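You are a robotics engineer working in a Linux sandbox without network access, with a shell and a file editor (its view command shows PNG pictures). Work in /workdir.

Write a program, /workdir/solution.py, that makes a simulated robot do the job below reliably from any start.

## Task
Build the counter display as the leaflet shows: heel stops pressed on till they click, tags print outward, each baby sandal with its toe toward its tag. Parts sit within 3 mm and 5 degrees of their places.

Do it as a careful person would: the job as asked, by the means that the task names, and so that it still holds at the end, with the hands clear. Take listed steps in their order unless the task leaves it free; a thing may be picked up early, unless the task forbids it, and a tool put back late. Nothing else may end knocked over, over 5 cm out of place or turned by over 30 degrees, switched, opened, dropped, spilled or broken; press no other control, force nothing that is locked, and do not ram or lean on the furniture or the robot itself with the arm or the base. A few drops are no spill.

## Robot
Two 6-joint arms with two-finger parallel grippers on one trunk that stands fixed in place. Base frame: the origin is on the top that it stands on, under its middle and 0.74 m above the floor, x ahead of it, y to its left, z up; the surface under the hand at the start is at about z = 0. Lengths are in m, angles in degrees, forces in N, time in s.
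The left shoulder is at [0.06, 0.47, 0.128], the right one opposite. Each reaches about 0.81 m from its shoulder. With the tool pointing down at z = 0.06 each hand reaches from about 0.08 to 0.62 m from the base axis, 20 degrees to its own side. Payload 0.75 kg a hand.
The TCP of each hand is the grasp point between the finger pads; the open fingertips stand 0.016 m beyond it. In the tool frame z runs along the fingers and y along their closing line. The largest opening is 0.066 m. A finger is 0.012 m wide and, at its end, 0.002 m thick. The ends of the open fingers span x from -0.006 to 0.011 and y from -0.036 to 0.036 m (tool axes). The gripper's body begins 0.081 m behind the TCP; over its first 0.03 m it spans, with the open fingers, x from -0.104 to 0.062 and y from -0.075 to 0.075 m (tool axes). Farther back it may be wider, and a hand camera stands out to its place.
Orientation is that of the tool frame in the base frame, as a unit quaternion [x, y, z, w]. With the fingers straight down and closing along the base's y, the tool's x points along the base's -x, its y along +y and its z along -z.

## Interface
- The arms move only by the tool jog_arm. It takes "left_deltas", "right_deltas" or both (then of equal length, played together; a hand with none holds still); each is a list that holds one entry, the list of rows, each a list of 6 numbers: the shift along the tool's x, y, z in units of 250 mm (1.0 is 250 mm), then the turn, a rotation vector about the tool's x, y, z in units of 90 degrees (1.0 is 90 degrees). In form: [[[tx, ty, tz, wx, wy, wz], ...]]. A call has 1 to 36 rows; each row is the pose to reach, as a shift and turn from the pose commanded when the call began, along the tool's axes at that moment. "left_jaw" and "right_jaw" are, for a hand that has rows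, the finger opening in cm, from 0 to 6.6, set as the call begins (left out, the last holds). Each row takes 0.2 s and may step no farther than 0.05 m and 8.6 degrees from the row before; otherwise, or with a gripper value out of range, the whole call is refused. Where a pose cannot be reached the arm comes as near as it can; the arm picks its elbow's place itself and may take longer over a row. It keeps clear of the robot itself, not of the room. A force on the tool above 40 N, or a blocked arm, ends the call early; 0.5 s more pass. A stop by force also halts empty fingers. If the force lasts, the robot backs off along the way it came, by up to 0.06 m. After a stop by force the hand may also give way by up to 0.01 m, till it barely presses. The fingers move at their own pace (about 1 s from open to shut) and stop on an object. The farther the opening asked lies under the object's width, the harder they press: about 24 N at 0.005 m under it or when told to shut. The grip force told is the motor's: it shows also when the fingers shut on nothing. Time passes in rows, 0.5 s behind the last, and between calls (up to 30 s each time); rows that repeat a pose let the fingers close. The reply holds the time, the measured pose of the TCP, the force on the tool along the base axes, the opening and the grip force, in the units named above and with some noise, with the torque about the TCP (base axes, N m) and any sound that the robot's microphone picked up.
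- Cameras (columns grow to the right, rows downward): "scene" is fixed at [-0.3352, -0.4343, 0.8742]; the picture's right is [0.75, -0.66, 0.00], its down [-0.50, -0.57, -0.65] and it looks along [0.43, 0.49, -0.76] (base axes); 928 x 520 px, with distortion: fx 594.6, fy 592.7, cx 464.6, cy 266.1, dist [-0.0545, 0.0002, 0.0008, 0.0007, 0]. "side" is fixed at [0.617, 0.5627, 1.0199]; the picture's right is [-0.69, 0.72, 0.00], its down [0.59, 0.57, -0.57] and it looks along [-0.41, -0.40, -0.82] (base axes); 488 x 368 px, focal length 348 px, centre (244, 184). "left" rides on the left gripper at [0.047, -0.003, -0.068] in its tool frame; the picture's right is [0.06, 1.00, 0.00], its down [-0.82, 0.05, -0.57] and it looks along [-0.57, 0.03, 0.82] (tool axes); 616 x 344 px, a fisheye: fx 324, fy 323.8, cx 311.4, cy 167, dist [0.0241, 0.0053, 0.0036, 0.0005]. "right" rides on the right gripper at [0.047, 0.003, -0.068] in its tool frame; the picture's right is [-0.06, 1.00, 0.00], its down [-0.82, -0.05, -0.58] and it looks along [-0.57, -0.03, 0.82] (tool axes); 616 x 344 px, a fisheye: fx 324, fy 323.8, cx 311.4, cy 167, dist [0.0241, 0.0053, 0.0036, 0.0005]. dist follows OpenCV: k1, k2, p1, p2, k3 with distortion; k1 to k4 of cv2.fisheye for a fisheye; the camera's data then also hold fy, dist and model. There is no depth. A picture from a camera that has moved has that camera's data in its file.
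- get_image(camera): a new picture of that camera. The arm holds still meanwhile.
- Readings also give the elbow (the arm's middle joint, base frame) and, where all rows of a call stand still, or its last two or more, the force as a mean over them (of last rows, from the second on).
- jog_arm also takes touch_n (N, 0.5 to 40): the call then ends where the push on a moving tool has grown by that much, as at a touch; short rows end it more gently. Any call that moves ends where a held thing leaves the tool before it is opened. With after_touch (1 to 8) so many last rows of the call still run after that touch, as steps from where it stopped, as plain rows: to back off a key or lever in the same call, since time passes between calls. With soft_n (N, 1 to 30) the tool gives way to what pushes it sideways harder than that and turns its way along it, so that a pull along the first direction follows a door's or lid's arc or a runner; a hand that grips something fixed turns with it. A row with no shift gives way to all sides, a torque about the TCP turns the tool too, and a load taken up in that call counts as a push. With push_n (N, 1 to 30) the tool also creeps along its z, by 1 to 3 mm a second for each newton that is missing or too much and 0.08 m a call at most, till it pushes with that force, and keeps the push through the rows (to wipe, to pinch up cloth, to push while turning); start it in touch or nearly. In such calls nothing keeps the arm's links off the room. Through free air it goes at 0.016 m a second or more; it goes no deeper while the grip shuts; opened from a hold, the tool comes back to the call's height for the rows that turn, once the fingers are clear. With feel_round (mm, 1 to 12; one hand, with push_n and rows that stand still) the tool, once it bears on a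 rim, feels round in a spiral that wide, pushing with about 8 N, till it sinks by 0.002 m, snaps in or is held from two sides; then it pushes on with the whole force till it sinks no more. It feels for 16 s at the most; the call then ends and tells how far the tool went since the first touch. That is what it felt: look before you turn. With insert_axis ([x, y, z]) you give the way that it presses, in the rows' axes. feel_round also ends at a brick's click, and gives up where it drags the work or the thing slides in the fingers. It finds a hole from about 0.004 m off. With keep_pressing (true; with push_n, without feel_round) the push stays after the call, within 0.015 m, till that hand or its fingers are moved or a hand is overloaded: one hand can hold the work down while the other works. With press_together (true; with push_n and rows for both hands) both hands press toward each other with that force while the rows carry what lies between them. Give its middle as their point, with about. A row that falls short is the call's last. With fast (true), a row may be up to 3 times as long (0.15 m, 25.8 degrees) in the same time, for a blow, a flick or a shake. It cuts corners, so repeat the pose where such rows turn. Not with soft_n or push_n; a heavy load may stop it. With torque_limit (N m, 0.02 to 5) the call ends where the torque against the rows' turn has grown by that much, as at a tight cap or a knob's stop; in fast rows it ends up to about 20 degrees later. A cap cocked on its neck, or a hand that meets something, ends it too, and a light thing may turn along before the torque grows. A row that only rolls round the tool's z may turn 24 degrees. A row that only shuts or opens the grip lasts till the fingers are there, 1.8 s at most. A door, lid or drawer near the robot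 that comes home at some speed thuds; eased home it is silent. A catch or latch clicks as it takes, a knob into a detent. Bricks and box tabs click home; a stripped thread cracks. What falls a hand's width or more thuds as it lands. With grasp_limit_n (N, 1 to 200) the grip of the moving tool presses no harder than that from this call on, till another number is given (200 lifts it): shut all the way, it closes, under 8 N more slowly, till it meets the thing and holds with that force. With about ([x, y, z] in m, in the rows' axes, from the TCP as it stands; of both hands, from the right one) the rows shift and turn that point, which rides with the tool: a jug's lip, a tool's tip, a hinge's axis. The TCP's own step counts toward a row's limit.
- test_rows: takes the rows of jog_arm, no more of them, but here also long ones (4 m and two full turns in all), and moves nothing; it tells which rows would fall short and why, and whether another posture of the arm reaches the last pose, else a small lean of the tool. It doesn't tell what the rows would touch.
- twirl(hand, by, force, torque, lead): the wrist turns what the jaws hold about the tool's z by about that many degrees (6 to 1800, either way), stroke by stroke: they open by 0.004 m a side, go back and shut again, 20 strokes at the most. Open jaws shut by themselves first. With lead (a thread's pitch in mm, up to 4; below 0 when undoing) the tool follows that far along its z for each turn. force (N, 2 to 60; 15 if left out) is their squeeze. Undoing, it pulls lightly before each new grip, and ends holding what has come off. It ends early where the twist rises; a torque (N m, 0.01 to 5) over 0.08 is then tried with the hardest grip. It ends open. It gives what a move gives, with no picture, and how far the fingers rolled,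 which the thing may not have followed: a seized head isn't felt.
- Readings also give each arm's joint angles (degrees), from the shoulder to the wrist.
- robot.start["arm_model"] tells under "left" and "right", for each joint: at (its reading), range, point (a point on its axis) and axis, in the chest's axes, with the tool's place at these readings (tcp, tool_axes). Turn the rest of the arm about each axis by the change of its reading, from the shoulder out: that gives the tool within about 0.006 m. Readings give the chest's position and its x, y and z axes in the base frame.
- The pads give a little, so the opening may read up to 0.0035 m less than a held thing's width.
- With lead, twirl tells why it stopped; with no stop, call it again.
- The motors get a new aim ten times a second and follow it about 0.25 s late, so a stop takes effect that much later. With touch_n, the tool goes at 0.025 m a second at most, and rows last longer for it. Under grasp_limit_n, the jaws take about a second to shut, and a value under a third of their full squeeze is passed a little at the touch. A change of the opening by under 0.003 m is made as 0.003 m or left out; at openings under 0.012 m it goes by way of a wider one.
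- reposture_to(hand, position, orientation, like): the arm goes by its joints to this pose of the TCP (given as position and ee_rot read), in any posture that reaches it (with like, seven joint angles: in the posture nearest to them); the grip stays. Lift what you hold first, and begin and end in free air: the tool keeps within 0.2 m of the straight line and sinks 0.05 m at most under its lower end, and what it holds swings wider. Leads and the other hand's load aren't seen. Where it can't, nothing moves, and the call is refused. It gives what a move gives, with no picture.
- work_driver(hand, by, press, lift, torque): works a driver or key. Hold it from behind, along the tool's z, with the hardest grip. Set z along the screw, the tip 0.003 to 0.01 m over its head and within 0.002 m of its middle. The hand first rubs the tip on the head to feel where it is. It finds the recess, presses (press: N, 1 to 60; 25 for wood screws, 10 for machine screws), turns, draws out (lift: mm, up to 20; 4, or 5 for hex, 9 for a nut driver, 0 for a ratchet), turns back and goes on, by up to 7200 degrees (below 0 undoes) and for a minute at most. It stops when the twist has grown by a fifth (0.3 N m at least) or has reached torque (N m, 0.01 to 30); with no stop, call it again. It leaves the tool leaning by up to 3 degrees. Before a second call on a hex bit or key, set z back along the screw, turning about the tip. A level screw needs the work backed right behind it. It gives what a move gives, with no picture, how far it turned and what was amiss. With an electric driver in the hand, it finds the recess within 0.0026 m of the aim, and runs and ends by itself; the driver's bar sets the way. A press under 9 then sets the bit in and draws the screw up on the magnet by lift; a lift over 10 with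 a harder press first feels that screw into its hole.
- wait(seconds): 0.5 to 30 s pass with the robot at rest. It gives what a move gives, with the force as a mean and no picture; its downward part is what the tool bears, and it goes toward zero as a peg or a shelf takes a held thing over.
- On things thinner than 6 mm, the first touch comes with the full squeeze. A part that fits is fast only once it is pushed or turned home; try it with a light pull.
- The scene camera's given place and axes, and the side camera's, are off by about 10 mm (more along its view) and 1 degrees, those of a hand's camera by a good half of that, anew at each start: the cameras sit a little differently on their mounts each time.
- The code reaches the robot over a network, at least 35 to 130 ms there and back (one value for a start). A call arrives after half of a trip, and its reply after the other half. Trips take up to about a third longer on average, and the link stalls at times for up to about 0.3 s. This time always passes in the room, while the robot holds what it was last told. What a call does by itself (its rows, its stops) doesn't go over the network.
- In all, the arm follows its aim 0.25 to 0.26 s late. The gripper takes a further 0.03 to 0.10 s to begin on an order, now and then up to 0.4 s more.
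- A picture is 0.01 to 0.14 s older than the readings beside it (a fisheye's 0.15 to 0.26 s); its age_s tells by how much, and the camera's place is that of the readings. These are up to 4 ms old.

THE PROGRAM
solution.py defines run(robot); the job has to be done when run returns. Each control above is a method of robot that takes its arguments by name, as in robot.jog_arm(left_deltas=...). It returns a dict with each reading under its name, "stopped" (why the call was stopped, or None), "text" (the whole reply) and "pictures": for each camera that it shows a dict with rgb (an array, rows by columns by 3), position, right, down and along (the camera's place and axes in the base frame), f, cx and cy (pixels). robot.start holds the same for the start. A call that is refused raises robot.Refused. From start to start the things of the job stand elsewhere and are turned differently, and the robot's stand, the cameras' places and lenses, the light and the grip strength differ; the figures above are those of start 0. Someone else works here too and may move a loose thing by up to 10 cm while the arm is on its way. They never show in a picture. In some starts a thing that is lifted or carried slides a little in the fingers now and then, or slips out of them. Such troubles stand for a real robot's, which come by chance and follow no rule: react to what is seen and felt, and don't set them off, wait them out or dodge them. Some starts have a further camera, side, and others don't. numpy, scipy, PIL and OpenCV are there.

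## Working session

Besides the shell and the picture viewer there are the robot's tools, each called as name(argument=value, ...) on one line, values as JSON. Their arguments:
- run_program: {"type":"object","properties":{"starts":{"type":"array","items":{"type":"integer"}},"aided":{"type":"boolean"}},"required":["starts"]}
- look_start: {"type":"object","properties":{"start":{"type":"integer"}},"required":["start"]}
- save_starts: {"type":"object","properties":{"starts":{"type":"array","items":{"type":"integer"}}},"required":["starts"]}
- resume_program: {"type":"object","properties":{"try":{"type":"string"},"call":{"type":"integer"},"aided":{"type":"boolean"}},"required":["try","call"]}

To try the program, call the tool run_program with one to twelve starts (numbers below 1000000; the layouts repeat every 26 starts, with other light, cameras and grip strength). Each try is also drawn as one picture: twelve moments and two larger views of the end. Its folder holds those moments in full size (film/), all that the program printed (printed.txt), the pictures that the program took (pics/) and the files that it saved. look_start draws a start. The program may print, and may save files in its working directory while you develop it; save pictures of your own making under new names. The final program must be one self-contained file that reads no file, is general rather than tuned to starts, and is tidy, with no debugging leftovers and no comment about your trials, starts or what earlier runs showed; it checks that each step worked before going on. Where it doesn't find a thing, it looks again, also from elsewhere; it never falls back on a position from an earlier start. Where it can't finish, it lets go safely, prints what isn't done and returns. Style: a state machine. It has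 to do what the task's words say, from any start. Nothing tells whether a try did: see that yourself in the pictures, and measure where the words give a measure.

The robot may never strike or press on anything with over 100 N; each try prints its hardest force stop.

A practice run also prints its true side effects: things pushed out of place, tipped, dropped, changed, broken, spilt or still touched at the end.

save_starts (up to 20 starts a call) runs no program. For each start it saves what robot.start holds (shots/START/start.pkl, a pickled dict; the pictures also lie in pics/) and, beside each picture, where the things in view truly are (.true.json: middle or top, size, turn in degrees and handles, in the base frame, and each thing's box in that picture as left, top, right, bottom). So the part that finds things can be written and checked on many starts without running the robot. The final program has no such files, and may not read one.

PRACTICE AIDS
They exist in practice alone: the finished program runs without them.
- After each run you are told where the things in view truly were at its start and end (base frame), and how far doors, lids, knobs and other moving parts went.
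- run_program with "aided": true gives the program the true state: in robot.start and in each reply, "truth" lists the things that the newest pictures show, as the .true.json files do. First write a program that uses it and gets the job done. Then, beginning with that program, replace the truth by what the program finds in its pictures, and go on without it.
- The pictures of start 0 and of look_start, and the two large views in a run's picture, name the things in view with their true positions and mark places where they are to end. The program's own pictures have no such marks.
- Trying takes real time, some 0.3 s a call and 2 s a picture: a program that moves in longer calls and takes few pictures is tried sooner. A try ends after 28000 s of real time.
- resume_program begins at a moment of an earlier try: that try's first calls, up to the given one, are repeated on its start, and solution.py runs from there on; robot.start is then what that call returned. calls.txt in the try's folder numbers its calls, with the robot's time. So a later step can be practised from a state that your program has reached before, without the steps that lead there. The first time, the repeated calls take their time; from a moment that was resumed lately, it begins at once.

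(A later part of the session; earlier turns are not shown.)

```bash
cd /workdir && ls -la . src dev && wc -l src/*.py
```

```text
.:
total 2076
drwxr-xr-x 12 agent agent    4096 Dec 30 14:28 .
drwxr-xr-x 22 root  root     4096 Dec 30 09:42 ..
-rw-r--r--  1 agent agent 1869488 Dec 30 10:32 ba1.pkl
-rw-r--r--  1 agent agent     564 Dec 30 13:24 build.py
drwxr-xr-x  2 agent agent    4096 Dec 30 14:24 dev
-rw-r--r--  1 agent agent    6392 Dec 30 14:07 lib.py
-rw-r--r--  1 agent agent     618 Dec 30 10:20 mont.py
drwxr-xr-x  2 agent agent    4096 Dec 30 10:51 old
drwxr-xr-x  2 agent agent    4096 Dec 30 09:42 pics
-rw-r--r--  1 agent agent    1316 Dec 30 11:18 recal.py
drwxr-xr-x 27 agent agent    4096 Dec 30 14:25 runs
drwxr-xr-x 28 agent agent    4096 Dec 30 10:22 shots
-rw-r--r--  1 agent agent  116498 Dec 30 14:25 solution.py
drwxr-xr-x  2 agent agent    4096 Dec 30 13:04 src
drwxr-xr-x  2 agent agent    4096 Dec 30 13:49 src_012
drwxr-xr-x  2 agent agent    4096 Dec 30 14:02 src_brace
drwxr-xr-x  3 agent agent    4096 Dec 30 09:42 start0
-rw-r--r--  1 agent agent    2374 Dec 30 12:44 t1.py
-rw-r--r--  1 agent agent     418 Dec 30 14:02 t10.py
-rw-r--r--  1 agent agent    1174 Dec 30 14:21 t11.py
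-rw-r--r--  1 agent agent     617 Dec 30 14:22 t12.py
-rw-r--r--  1 agent agent     978 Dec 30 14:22 t13.py
-rw-r--r--  1 agent agent    1772 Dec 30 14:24 t14.py
-rw-r--r--  1 agent agent    1405 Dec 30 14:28 t15.py
-rw-r--r--  1 agent agent     796 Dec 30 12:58 t2.py
-rw-r--r--  1 agent agent     469 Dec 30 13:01 t3.py
-rw-r--r--  1 agent agent    1807 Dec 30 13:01 t4.py
-rw-r--r--  1 agent agent     340 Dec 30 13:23 t5.py
-rw-r--r--  1 agent agent     534 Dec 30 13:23 t6.py
-rw-r--r--  1 agent agent    1216 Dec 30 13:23 t7.py
-rw-r--r--  1 agent agent     439 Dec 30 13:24 t8.py
-rw-r--r--  1 agent agent     766 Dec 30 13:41 t9.py
drwxr-xr-x  2 agent agent    4096 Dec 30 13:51 v

dev:
total 36
drwxr-xr-x  2 agent agent 4096 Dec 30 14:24 .
drwxr-xr-x 12 agent agent 4096 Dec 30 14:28 ..
-rw-r--r--  1 agent agent 3302 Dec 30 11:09 m1.py
-rw-r--r--  1 agent agent 5276 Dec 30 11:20 m2.py
-rw-r--r--  1 agent agent 3612 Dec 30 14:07 recorder.py
-rw-r--r--  1 agent agent 1548 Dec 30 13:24 x1.py
-rw-r--r--  1 agent agent 1984 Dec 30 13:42 x2.py
-rw-r--r--  1 agent agent 1027 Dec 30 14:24 x3.py

src:
total 144
drwxr-xr-x  2 agent agent  4096 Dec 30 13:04 .
drwxr-xr-x 12 agent agent  4096 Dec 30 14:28 ..
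-rw-r--r--  1 agent agent  4913 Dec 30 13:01 a_base.py
-rw-r--r--  1 agent agent  5591 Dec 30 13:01 b_space.py
-rw-r--r--  1 agent agent 11948 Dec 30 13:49 c_view.py
-rw-r--r--  1 agent agent 14540 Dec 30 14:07 d_parts.py
-rw-r--r--  1 agent agent 10420 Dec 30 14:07 e_arm.py
-rw-r--r--  1 agent agent  4675 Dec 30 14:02 f_route.py
-rw-r--r--  1 agent agent  8276 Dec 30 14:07 g_calibration.py
-rw-r--r--  1 agent agent  4847 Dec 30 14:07 h_room.py
-rw-r--r--  1 agent agent  8746 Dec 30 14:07 i_finding.py
-rw-r--r--  1 agent agent 11739 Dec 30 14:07 j_planning.py
-rw-r--r--  1 agent agent 26135 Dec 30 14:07 z_job.py
   150 src/a_base.py
   128 src/b_space.py
   222 src/c_view.py
   263 src/d_parts.py
   196 src/e_arm.py
    97 src/f_route.py
   155 src/g_calibration.py
    96 src/h_room.py
   162 src/i_finding.py
   209 src/j_planning.py
   506 src/z_job.py
  2184 total
```

```bash
cd /workdir && cat src/z_job.py
```

```text
# ---------------------------------------------------------------- the job

SEEN_BEFORE = spread([4 * MM, 4 * MM, 1.2 * MM], np.array([0.25, 0.25, 4]) * DEG)
IN_DISPLAY = spread([1.5 * MM, 1.5 * MM, 1.2 * MM], np.array([0.15, 0.15, 0.4]) * DEG)
JUST_PLACED = spread([3 * MM, 3 * MM, 3 * MM], np.array([1, 2, 3]) * DEG)
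ENTRY_SHIFTS = 1.2 * MM * np.array([0 * X, 0 * X, X, -X, Y, -Y])
LIGHT_GRIP, FULL_GRIP = 1.0, 200.0
MOST_TROUBLES, MOST_STATES = 16, 700


def in_frame(kind, T):
    """The outline of a part that has this pose in some frame, as an outline of that frame."""
    def outline(eye):
        return [e._replace(points=apply(T, e.points), along=e.along @ T[:3, :3].T, outward=e.outward @ T[:3, :3].T)
                for e in kind.outline(apply(inverse(T), eye))]
    return outline


def best_fit(view, outline, starts, prior, widest, occluders=None, roughness=0.0):
    """The best of a wide and a narrow search from each of these poses."""
    fits = [fit_outline([view], outline, T, prior, reaches, occluders, roughness=roughness)
            for T in starts for reaches in ((widest, widest // 2, 4, 2, 2), (6, 3, 2, 2))]
    return max(fits, key=lambda fit: fit.matched)


def is_within(A, B, shift, turn):
    step = difference(A, B)
    return norm(step[:3]) < shift and norm(step[3:]) < turn


class Job:
    """The state machine: each state is a method that returns the next one."""

    def __init__(self, robot):
        self.arms = [Arm(robot, name) for name in ("left", "right")]
        self.calibration, self.room, self.steps = Calibration(self.arms), Room(), leaflet_steps()
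        self.seats = sum(self.steps, [])
        self.things, self.views, self.parked = [], [], set()
        self.plate = self.seat = self.move = self.hold = self.goal = self.spot = None
        self.arm, self.entries, self.troubles = self.arms[0], 0, 0

    # ------------------------------------------------------------ what is where

    def other(self, arm):
        return self.arms[arm is self.arms[0]]

    def parking(self, arm):
        return arm.joints(perch(arm, 12 * DEG, 0.28, 0.28))

    def furniture(self):
        return TRUNK + self.room.solids()

    def missing(self):
        kinds = [seat.kind for seat in self.seats]
        for thing in self.things:
            kinds.remove(thing.kind)
        return kinds

    def space(self, arm, without=None):
        """Everything that an arm could run into."""
        other = self.other(arm)
        return space_of([thing for thing in self.things if thing is not without],
                        self.furniture() + link_solids(other.frames(other.q)) + [TABLE]
                        + ([] if self.plate is None else placed(self.plate, PLATE_SOLIDS)))

    def occluders(self, view, *without):
        return space_of([thing for thing in self.things if thing not in without], view.robot_shape + self.room.leaflet_solids())

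    def planner(self, thing, others=None, ahead=()):
        fixed = {arm: self.furniture() + link_solids(self.other(arm).frames(self.parking(self.other(arm)))) for arm in self.arms}
        return Planner(self.arms, thing, [other for other in others or self.things if other is not thing], fixed, self.plate, ahead)

    def unseat(self, thing):
        if thing.seat is not None:
            thing.seat.thing, thing.seat = None, None

    # ------------------------------------------------------------ getting about

    def high_router(self, arm):
        """Routes that stay above any part, seen or not."""
        return Router(arm, self.space(arm) + [PARTS_ZONE], arm.opening)

    def go_high(self, arm, q):
        """Takes an empty hand to these joint angles over the top of everything; tells whether there was a way."""
        router, path = self.high_router(arm), []
        if router.gap(arm.q) < 0.01:
            ways = Router(arm, self.space(arm), arm.opening).ways_out(arm.q)
            path = min(ways, key=lambda way: (-min(router.gap(way[-1]), 0.025), len(way)))[1:]
        rest = router.route(path[-1] if path else arm.q, q)
        if rest is not None:
            self.parked.discard(arm)
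            self.arm = arm
            arm.follow(path + rest, FULL_OPENING if not path else None)
        return rest is not None

    def park(self, arm):
        if arm not in self.parked and not self.go_high(arm, self.parking(arm)):
            raise Trouble(f"the {arm.name} arm finds no way to its parking place")
        self.parked.add(arm)

    def go_to(self, arm, T, opening, shunned=()):
        """Takes an empty hand to a pose among the parts, with the other arm out of the way."""
        self.park(self.other(arm))
        self.parked.discard(arm)
        self.arm, q = arm, arm.joints(T)
        for more in (shunned, ()) if q is not None else ():
            path = Router(arm, self.space(arm) + more, max(arm.opening, opening)).route(arm.q, q)
            if path is not None:
                return arm.follow(path, opening)
        raise Trouble(f"the {arm.name} arm finds no way there")

    # ------------------------------------------------------------ looking

    def look(self, arm):
        view, other = arm.look(), self.other(arm)
        view.robot_shape = TRUNK + link_solids(other.frames(other.q)) + link_solids(arm.frames(arm.q))[:2]
        note_view(view)  # dev
        return view

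    def sight_plate(self, arm):
        view = self.look(arm)
        self.views.append(view)
        if sum(s.arm is arm and not s.of_plate for s in self.calibration.sightings) < 3:
            self.calibration.see_fingers(view)
        seen = self.calibration.see_plate(view, Space(view.robot_shape))
        self.plate = self.calibration.plate
        return seen

    def lookout(self, arm, options, centre, radius):
        """Goes to the option that best shows what is still unseen within a circle; tells whether one was worth it."""
        spots, worth = self.room.wanted(self.plate)
        worth = worth * np.where(spots[:, 1] * arm.chain.side < 0.1, 1.0, 0.2) * (norm(spots - centre) < radius)
        router, hiding = self.high_router(arm), space_of([thing for thing in self.things if thing.seat], TRUNK + self.room.leaflet_solids())
        gains = [(worth @ shown(arm, q, spots, hiding)) / (1 + 0.15 * abs(q - arm.q).max()) for q in options]
        for k in np.argsort(gains)[::-1]:
            if gains[k] > 12 and router.gap(options[k]) > 0.025 and self.go_high(arm, options[k]):
                del options[k]
                return True
        return False

    def confirm(self, thing, view, prior=SEEN_BEFORE):
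        """Corrects a part's pose by a close view; tells whether the part is there."""
        occluders = self.occluders(view, thing) + placed(self.plate, PLATE_SOLIDS[:1])
        fit = best_fit(view, thing.kind.outline, [thing.T], prior, 16, occluders, thing.kind.roughness)
        note_fit("confirm", view, thing.kind.outline, fit, thing.T)  # dev
        there = merit(thing.kind, fit) > 0 and paint_share(thing.kind, fit.T, [view], occluders)[0] > thing.kind.least_paint / 2
        if there:
            thing.T = fit.T
        return there

    def is_holding(self):
        return self.hold is not None and self.arm.opening > self.move.pick.grip.width - 0.007

    def see_hold(self, view):
        """Measures how the part lies in the fingers."""
        thing, (shift, turn) = self.move.thing, self.move.thing.kind.play
        prior = spread([3 * MM, shift, 3 * MM], [turn, 4 * DEG, turn], view.tool[:3, :3])
        outline, roughness = in_frame(thing.kind, self.hold), thing.kind.roughness
        fit = best_fit(view, outline, [view.tool], prior, 24, roughness=roughness)
        if support(fit) < 0.75:
            starts = [view.tool @ pose((x * 0.004, 0, z * 0.004), rot_y(a * 7 * DEG)) for x, z, a in np.r_[np.eye(3), -np.eye(3)]]
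            fit = max(fit, best_fit(view, outline, starts, prior, 16, roughness=roughness), key=lambda fit: fit.matched)
        note_fit("hold", view, outline, fit, view.tool, True)  # dev
        if not self.is_holding():
            raise Trouble(f"the {thing.kind.name} has left the fingers")
        if support(fit) > 0.35:
            self.hold = inverse(view.tool) @ fit.T @ self.hold
        thing.T = view.tool @ self.hold

    def see_seat(self, view, seat):
        """Where a seat is, as this view shows it."""
        outline, T, base = plate_outline, self.plate, None
        if seat.base is not None:
            outline, T, base = SHELF.outline_with_pin if seat.kind is STOP else SHELF.outline, seat.base.pose(self.plate), seat.base.thing
        fit = best_fit(view, outline, [T], IN_DISPLAY, 12, self.occluders(view, base))
        note_fit("seat", view, outline, fit, T)  # dev
        if fit.expected > 30 and support(fit) < 0.3:
            raise Trouble(f"the place for the {seat.name} does not look as it should")
        return (fit.T if fit.matched > 10 and support(fit) > 0.45 else T) @ seat.place

    def verify(self, seat, view):
        """Checks in a view that a part sits in its seat; a part that lies off it is to be placed again."""
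        thing, T = seat.thing, self.see_seat(view, seat)
        kind, occluders = thing.kind, self.occluders(view, thing) + placed(self.plate, PLATE_SOLIDS[:1])
        fit = best_fit(view, kind.outline, [T @ slip for slip in kind.slips], JUST_PLACED, 12, occluders, kind.roughness)
        note_fit("verify " + kind.name, view, kind.outline, fit, T)  # dev
        painted, in_view = paint_share(kind, fit.T, [view], occluders)
        if in_view > 0.4 and painted < kind.least_paint / 3 and support(fit) < 0.4:
            raise Trouble(f"the {seat.name} is not there")
        if fit.matched > 12 and merit(kind, fit) > 0 and not is_within(fit.T, T, *kind.leeway):
            print(f"The {seat.name} sits badly and is placed again.")
            thing.T = fit.T
            self.unseat(thing)

    # ------------------------------------------------------------ states: getting to know the table

    def calibrate(self):
        for arm in self.arms:
            self.park(self.other(arm))
            for bearing, radius, z, tilt in ((62, 0.36, 0.3, 0), (64, 0.48, 0.28, -10), (45, 0.36, 0.3, 0), (75, 0.4, 0.3, 0)):
                q = arm.joints(perch(arm, bearing * DEG, radius, z, tilt * DEG))
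                if q is not None and self.go_high(arm, q) and self.sight_plate(arm):
                    break
            else:
                raise Trouble("the plate is not in sight")
            for q in in_order(arm.aim, self.calibration.best_viewpoints(arm, self.high_router(arm), 6)):
                if self.go_high(arm, q):
                    self.sight_plate(arm)
            for view in self.views:
                view.refresh()
                if view.arm is arm:
                    self.room.add(view)
            options = lookouts(arm)
            for _ in range(10):
                self.room.find_leaflet(self.plate)
                if not self.lookout(arm, options, np.zeros(3), np.inf):
                    break
                self.sight_plate(arm)
                self.room.add(self.views[-1])
        self.room.find_leaflet(self.plate)
        return self.take_stock

    def take_stock(self):
        for view in self.views:
            view.refresh()
        fixed = TRUNK + self.room.leaflet_solids() + placed(self.plate, PLATE_SOLIDS[:1])
        self.things += find_parts(self.views, self.missing(), self.things, fixed)
        note("stock", "missing", [k.name for k in self.missing()], "plate", show(self.plate), len(self.views))  # dev
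        return self.choose

    def search(self):
        """Looks over the table afresh, in ever wider circles round the trouble spot, until every part is accounted for."""
        self.views = []
        self.room.covered[:] = 0
        for radius in (0.15, 0.35, np.inf):
            for arm in sorted(self.arms, key=lambda arm: norm(arm.chain.shoulder - self.spot)):
                options, before = lookouts(arm), len(self.views)
                self.park(self.other(arm))
                while len(self.views) < before + 8 and self.lookout(arm, options, self.spot, radius):
                    self.views.append(self.look(arm))
                    self.room.add(self.views[-1])
                if len(self.views) > before and self.review():
                    return self.choose
        return self.choose

    def review(self):
        """Brings the plate and the parts up to date by the newest views; tells whether all parts are known."""
        self.follow_plate()
        fixed = TRUNK + self.room.leaflet_solids() + placed(self.plate, PLATE_SOLIDS[:1])
        for thing in list(self.things):
            if not is_still_there(thing, self.views, space_of([other for other in self.things if other is not thing], fixed)):
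                note("gone", thing.kind.name, show(thing.T))  # dev
                self.unseat(thing)
                self.things.remove(thing)
        if self.missing():
            found = find_parts(self.views, self.missing(), self.things, fixed, fallen=True)
            note("found", [(t.kind.name, show(t.T)) for t in found])  # dev
            self.things += found
        return not self.missing()

    def follow_plate(self):
        """Takes the display along if the views show that its plate has been moved."""
        for view in best_views(self.views, self.plate[:3, 3], Space(TRUNK), 1):
            occluders = self.occluders(view)
            fit = best_fit(view, plate_outline, [self.plate], SEEN_BEFORE, 12, occluders)
            if support(fit) < 0.5:
                fit = best_fit(view, plate_outline, [self.plate] + plate_guesses(view)[:8], SEEN_BEFORE, 20, Space(view.robot_shape))
            note_fit("plate", view, plate_outline, fit, self.plate)  # dev
            if fit.matched > 50 and support(fit) > 0.5 and not is_within(fit.T, self.plate, 2.5 * MM, DEG):
                self.plate = pose(fit.T[:3, 3] * [1, 1, 0], rot_z(heading(fit.T)))
                for seat in self.seats:
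                    if seat.thing is not None:
                        seat.thing.T = seat.pose(self.plate)

    # ------------------------------------------------------------ states: moving one part

    def choose(self):
        checkpoint(self)  # dev
        self.move, self.entries = None, 0
        step = next((step for step in self.steps if not all(seat.is_done() for seat in step)), None)
        if step is None:
            return self.inspect
        for self.seat in step:
            if self.seat.thing is not None and not self.seat.is_done():
                return self.press_home
        for self.seat in self.seats[self.seats.index(step[-1]) + 1:]:
            self.move = self.early_move(self.seat)
            if self.move is not None:
                return self.approach
        for self.seat in (seat for seat in step if seat.thing is None):
            self.move = self.best_move(self.seat)
            if self.move is not None:
                return self.approach
        self.spot = self.plate[:3, 3]
        raise Trouble(f"no {self.seat.kind.family} can be found and gripped")

    def loose(self, kind):
        return [thing for thing in self.things if thing.kind is kind and thing.seat is None]

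    def best_move(self, seat):
        planners, best = [self.planner(thing) for thing in self.loose(seat.kind)], None
        for plan in (Planner.direct, Planner.relay):
            for planner in planners if plan is Planner.direct or best is None or best.cost > RELAY_COST + 2 else ():
                best = plan(planner, seat, np.inf if best is None else best.cost) or best
        return best

    def early_move(self, seat):
        """A move that fetches a part for a later seat from where the display would wall it in, or None."""
        step = next(k for k, step in enumerate(self.steps) if seat in step)
        earlier = sum(self.steps[:step], [])
        ahead = [Thing(other.kind, other.pose(self.plate)) for other in earlier if other.thing is None]
        staying = [thing for thing in self.things if thing.seat or all(thing.kind is not other.kind for other in earlier)]
        for thing in self.loose(seat.kind):
            if not thing.is_judged and norm(thing.middle() - self.plate[:3, 3]) < 0.33:
                thing.is_judged = True
                later = min((berth.cost for berth in self.planner(thing, staying + ahead).best_berths(1)), default=np.inf)
                move = later > 5 and self.planner(thing, ahead=ahead).relay(seat, later + RELAY_COST)
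                if move:
                    return move
        return None

    def approach(self):
        note_move(self.move, self.seat)  # dev
        thing, pick = self.move.thing, self.move.pick
        was, self.spot = thing.T, thing.middle()
        leeway = cylinder(0.16, 0, apply(was, part_skin(thing.kind))[:, 2].max(), *self.spot[:2])
        self.go_to(pick.arm, shifted(pick.part @ pick.grip.T, Z * pick.rise), pick.opening, [leeway])
        view = self.look(pick.arm)
        if not self.confirm(thing, view, SEEN_BEFORE if was[2, 3] < PLATE_TOP + 0.01 else JUST_PLACED):
            self.things.remove(thing)
            raise Trouble(f"the {thing.kind.name} is not where it was")
        if thing.weigh_mark(view, self.occluders(view, thing)) or not is_within(thing.T, was, 0.006, 6 * DEG):
            return self.choose
        self.move = self.move._replace(pick=pick._replace(part=thing.T @ inverse(was) @ pick.part))
        return self.grasp

    def grasp(self):
        thing, pick = self.move.thing, self.move.pick
        arm, T = pick.arm, pick.part @ pick.grip.T
        thing.failed_grips.append(pick.grip.T)
        for height in sorted({pick.rise - HOVER + 0.012, pick.rise - HOVER + 0.003, 0.006, 0.0}, reverse=True):
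            arm.glide(shifted(T, Z * height))
            note("  down %.0f" % (height / MM), difference(arm.tool(), shifted(T, Z * height))[:3] / MM, arm.bearing)  # dev
            if arm.bearing > 14 and arm.tool()[2, 3] > T[2, 3] + 0.004:
                raise Trouble(f"the fingers met something on their way down to the {thing.kind.name}")
        arm.set_jaw(0, grasp_limit_n=FULL_GRIP)
        note("  grip", arm.opening, arm.squeeze, difference(arm.tool(), T)[:3] / MM)  # dev
        if abs(arm.opening - pick.grip.width) > 0.007:
            raise Trouble(f"the fingers missed the {thing.kind.name}")
        ideal = inverse(pick.grip.T)
        self.hold = nudged(ideal, difference(inverse(arm.tool()) @ pick.part, ideal) * [1, 0, 1, 0, 1, 0])
        arm.glide(shifted(T, Z * pick.rise), touching=True)
        return self.carry

    def held(self):
        """The berth in which the part is now in the hand."""
        pick = self.move.pick
        return pick._replace(grip=pick.grip._replace(T=inverse(self.hold)))

    def carry(self):
        """Takes the part to just over its place, by the way that it really lies in the fingers."""
        thing, arm = self.move.thing, self.arm
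        view = self.look(arm)
        self.see_hold(view)
        if not is_within(inverse(self.hold), self.move.place.grip.T, 0.004, 5 * DEG):
            self.move = self.planner(thing).onward(self.held(), self.seat, self.move.seat is None) or self.move
            note_move(self.move, self.seat)  # dev
        place = self.move.place
        above = shifted(place.part @ inverse(self.hold), Z * place.rise)
        if is_within(arm.tool(), above, 0.02, 5 * DEG):
            self.goal, self.spot = place.part, place.part[:3, 3]
            if self.move.seat is not None:
                self.goal = self.see_seat(view, self.seat) @ inverse(self.seat.pose(self.plate)) @ place.part
            return self.set_down
        q = arm.joints(above)
        path = q is not None and Router(arm, self.space(arm, thing), arm.opening, apply(self.hold, part_skin(thing.kind))).route(arm.q, q)
        if not path:
            raise Trouble(f"there is no way to carry the {thing.kind.name}")
        arm.follow(path, stride=0.03)
        if thing.kind is STOP and self.move.seat is not None:
            arm.set_jaw(0, grasp_limit_n=LIGHT_GRIP)
        return self.carry

    def set_down(self):
        """Lowers the part onto its place. A heel stop is held so lightly that it gives way before the shelf does."""
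        kind, arm, seated = self.move.thing.kind, self.arm, self.move.seat is not None
        T, engage, level = self.goal @ inverse(self.hold), kind.engage * seated, self.goal[2, 3]
        arm.line_up(shifted(T, Z * engage + ENTRY_SHIFTS[self.entries]), self.hold[:3, 3], 0.5 * MM if seated else 3 * MM)
        arm.sink(self.hold[:3, 3], level + (engage - 0.0045 if engage else -0.0005))
        if engage and kind is STOP:
            self.see_hold(self.look(arm))
        elif engage and (arm.tool() @ self.hold)[2, 3] < level + engage - 0.0025:
            arm.glide(shifted(T, -Z * 0.002), 0.004, touching=True)
        height = (arm.tool() @ self.hold)[2, 3] - level
        note("  set", difference(arm.tool() @ self.hold, self.goal) / np.repeat([MM, DEG], 3), arm.reply[arm.name + "_force"], arm.squeeze)  # dev
        if not engage or height < (0.0065 if kind is STOP else 0.0035):
            return self.let_go
        self.entries += 1
        if self.entries == len(ENTRY_SHIFTS):
            raise Trouble(f"the {self.seat.name} does not go in")
        arm.glide(shifted(T, Z * self.move.place.rise), touching=True)
        return self.carry

    def let_go(self):
        thing, arm, place = self.move.thing, self.arm, self.move.place
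        arm.glide(arm.tool(), touching=True)
        arm.set_jaw(place.opening, grasp_limit_n=FULL_GRIP)
        thing.T, thing.failed_grips, self.hold = self.goal, [], None
        if self.move.seat is not None:
            thing.T, thing.seat, self.seat.thing = self.seat.pose(self.plate), self.seat, thing
        arm.rise(self.planner(thing).rise(place.grip, self.goal, True))
        return self.check

    def check(self):
        thing, view = self.move.thing, self.look(self.arm)
        if thing.seat is not None:
            self.verify(thing.seat, view)
            if thing.kind is STOP:
                self.verify(self.seat.base, view)
        elif not self.confirm(thing, view):
            raise Trouble(f"the {thing.kind.name} did not stay where it was put")
        return self.choose

    def press_home(self):
        """Presses a heel stop until it clicks, rocking the hand's weight from the shelf over onto the stop."""
        shelf, stop = self.seat.base.pose(self.plate), self.seat.thing
        self.spot, options = stop.middle(), []
        for arm, (T, tip, cost) in itertools.product(self.arms, straddles()):
            tools = np.array([shelf @ T, shifted(shelf @ T, Z * (HOVER + 0.012))])
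            cost += arm.strain(tools).max() + (arm is not self.arm)
            if cost < np.inf:
                room = Router(arm, self.planner(stop).spaces(arm, shelf)[1], 0.0).body_gap(arm.solve(tools[0]), 0.03)
                options += [(cost + 4 * ramp(room, 0.025, 0.0) ** 2, arm, T, tip)] * bool(room > 0.005)
        if not options:
            raise Trouble(f"neither hand reaches the {self.seat.name}")
        _, arm, T, tip = min(options, key=lambda option: option[0])
        note("PRESS", arm.name, show(T), _)  # dev
        self.go_to(arm, shifted(shelf @ T, Z * HOVER), FULL_OPENING)
        T = self.see_seat(self.look(arm), self.seat) @ inverse(self.seat.place) @ T
        clicks = arm.clicks
        arm.line_up(T, tip, MM)
        arm.sink(tip, apply(T, tip)[2] - MM)
        for _ in range(8):
            if arm.clicks == clicks and arm.bearing < 33:
                arm.bear_down(tip, 5.0, shelf[:3, 1] * 0.25 * DEG)
                note("  press", difference(arm.tool(), T) / np.repeat([MM, DEG], 3), arm.reply[arm.name + "_force"], arm.reply[arm.name + "_torque"], arm.opening)  # dev
        stop.has_clicked = arm.clicks > clicks
        arm.glide(arm.tool(), touching=True)
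        arm.rise(HOVER + 0.01)
        view = self.look(arm)
        self.verify(self.seat, view)
        self.verify(self.seat.base, view)
        if not stop.has_clicked:
            raise Trouble(f"the {self.seat.name} did not click")
        return self.choose

    # ------------------------------------------------------------ states: trouble and the end

    def recover(self):
        """Frees the hand, puts aside what it holds, and has the table looked over."""
        arm = self.arm
        if not self.is_holding():
            if self.hold is not None:
                self.spot = arm.tool()[:3, 3] * [1, 1, 0]
                self.things.remove(self.move.thing)
            self.hold = None
            arm.set_jaw(max(arm.opening, self.move.pick.opening if self.move else 0.0), grasp_limit_n=FULL_GRIP)
        arm.rise(0.04 if arm.tool()[2, 3] < 0.2 else 0.0)
        arm.reset_aim()
        if self.hold is not None:
            held, self.entries = self.held(), 0
            self.move = self.planner(self.move.thing).onward(held, self.seat, True) or self.move._replace(place=held, seat=None)
            return self.carry
        if self.troubles >= MOST_TROUBLES:
            return self.finish
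        return self.search if self.things else self.calibrate

    def inspect(self):
        """Looks the finished display over from above."""
        return self.finish

    def finish(self):
        for arm in self.arms:
            self.park(arm)
        return None

    def report(self):
        undone = [seat.name for seat in self.seats if not seat.is_done()]
        print("Not done: " + "; ".join(undone) + "." if undone else "The display is built.")


def run(robot):
    job = Job(robot)
    state = job.calibrate
    state = job.choose if RESUME else state  # dev
    for _ in range(MOST_STATES):
        try:
            state = state()
        except (Trouble, robot.Refused) as trouble:
            print(f"Trouble: {trouble}.")
            note("TROUBLE", trouble)  # dev
            job.troubles += 1
            state = job.recover if job.troubles < MOST_TROUBLES + 4 else None
        if state is None:
            break
    job.report()
```

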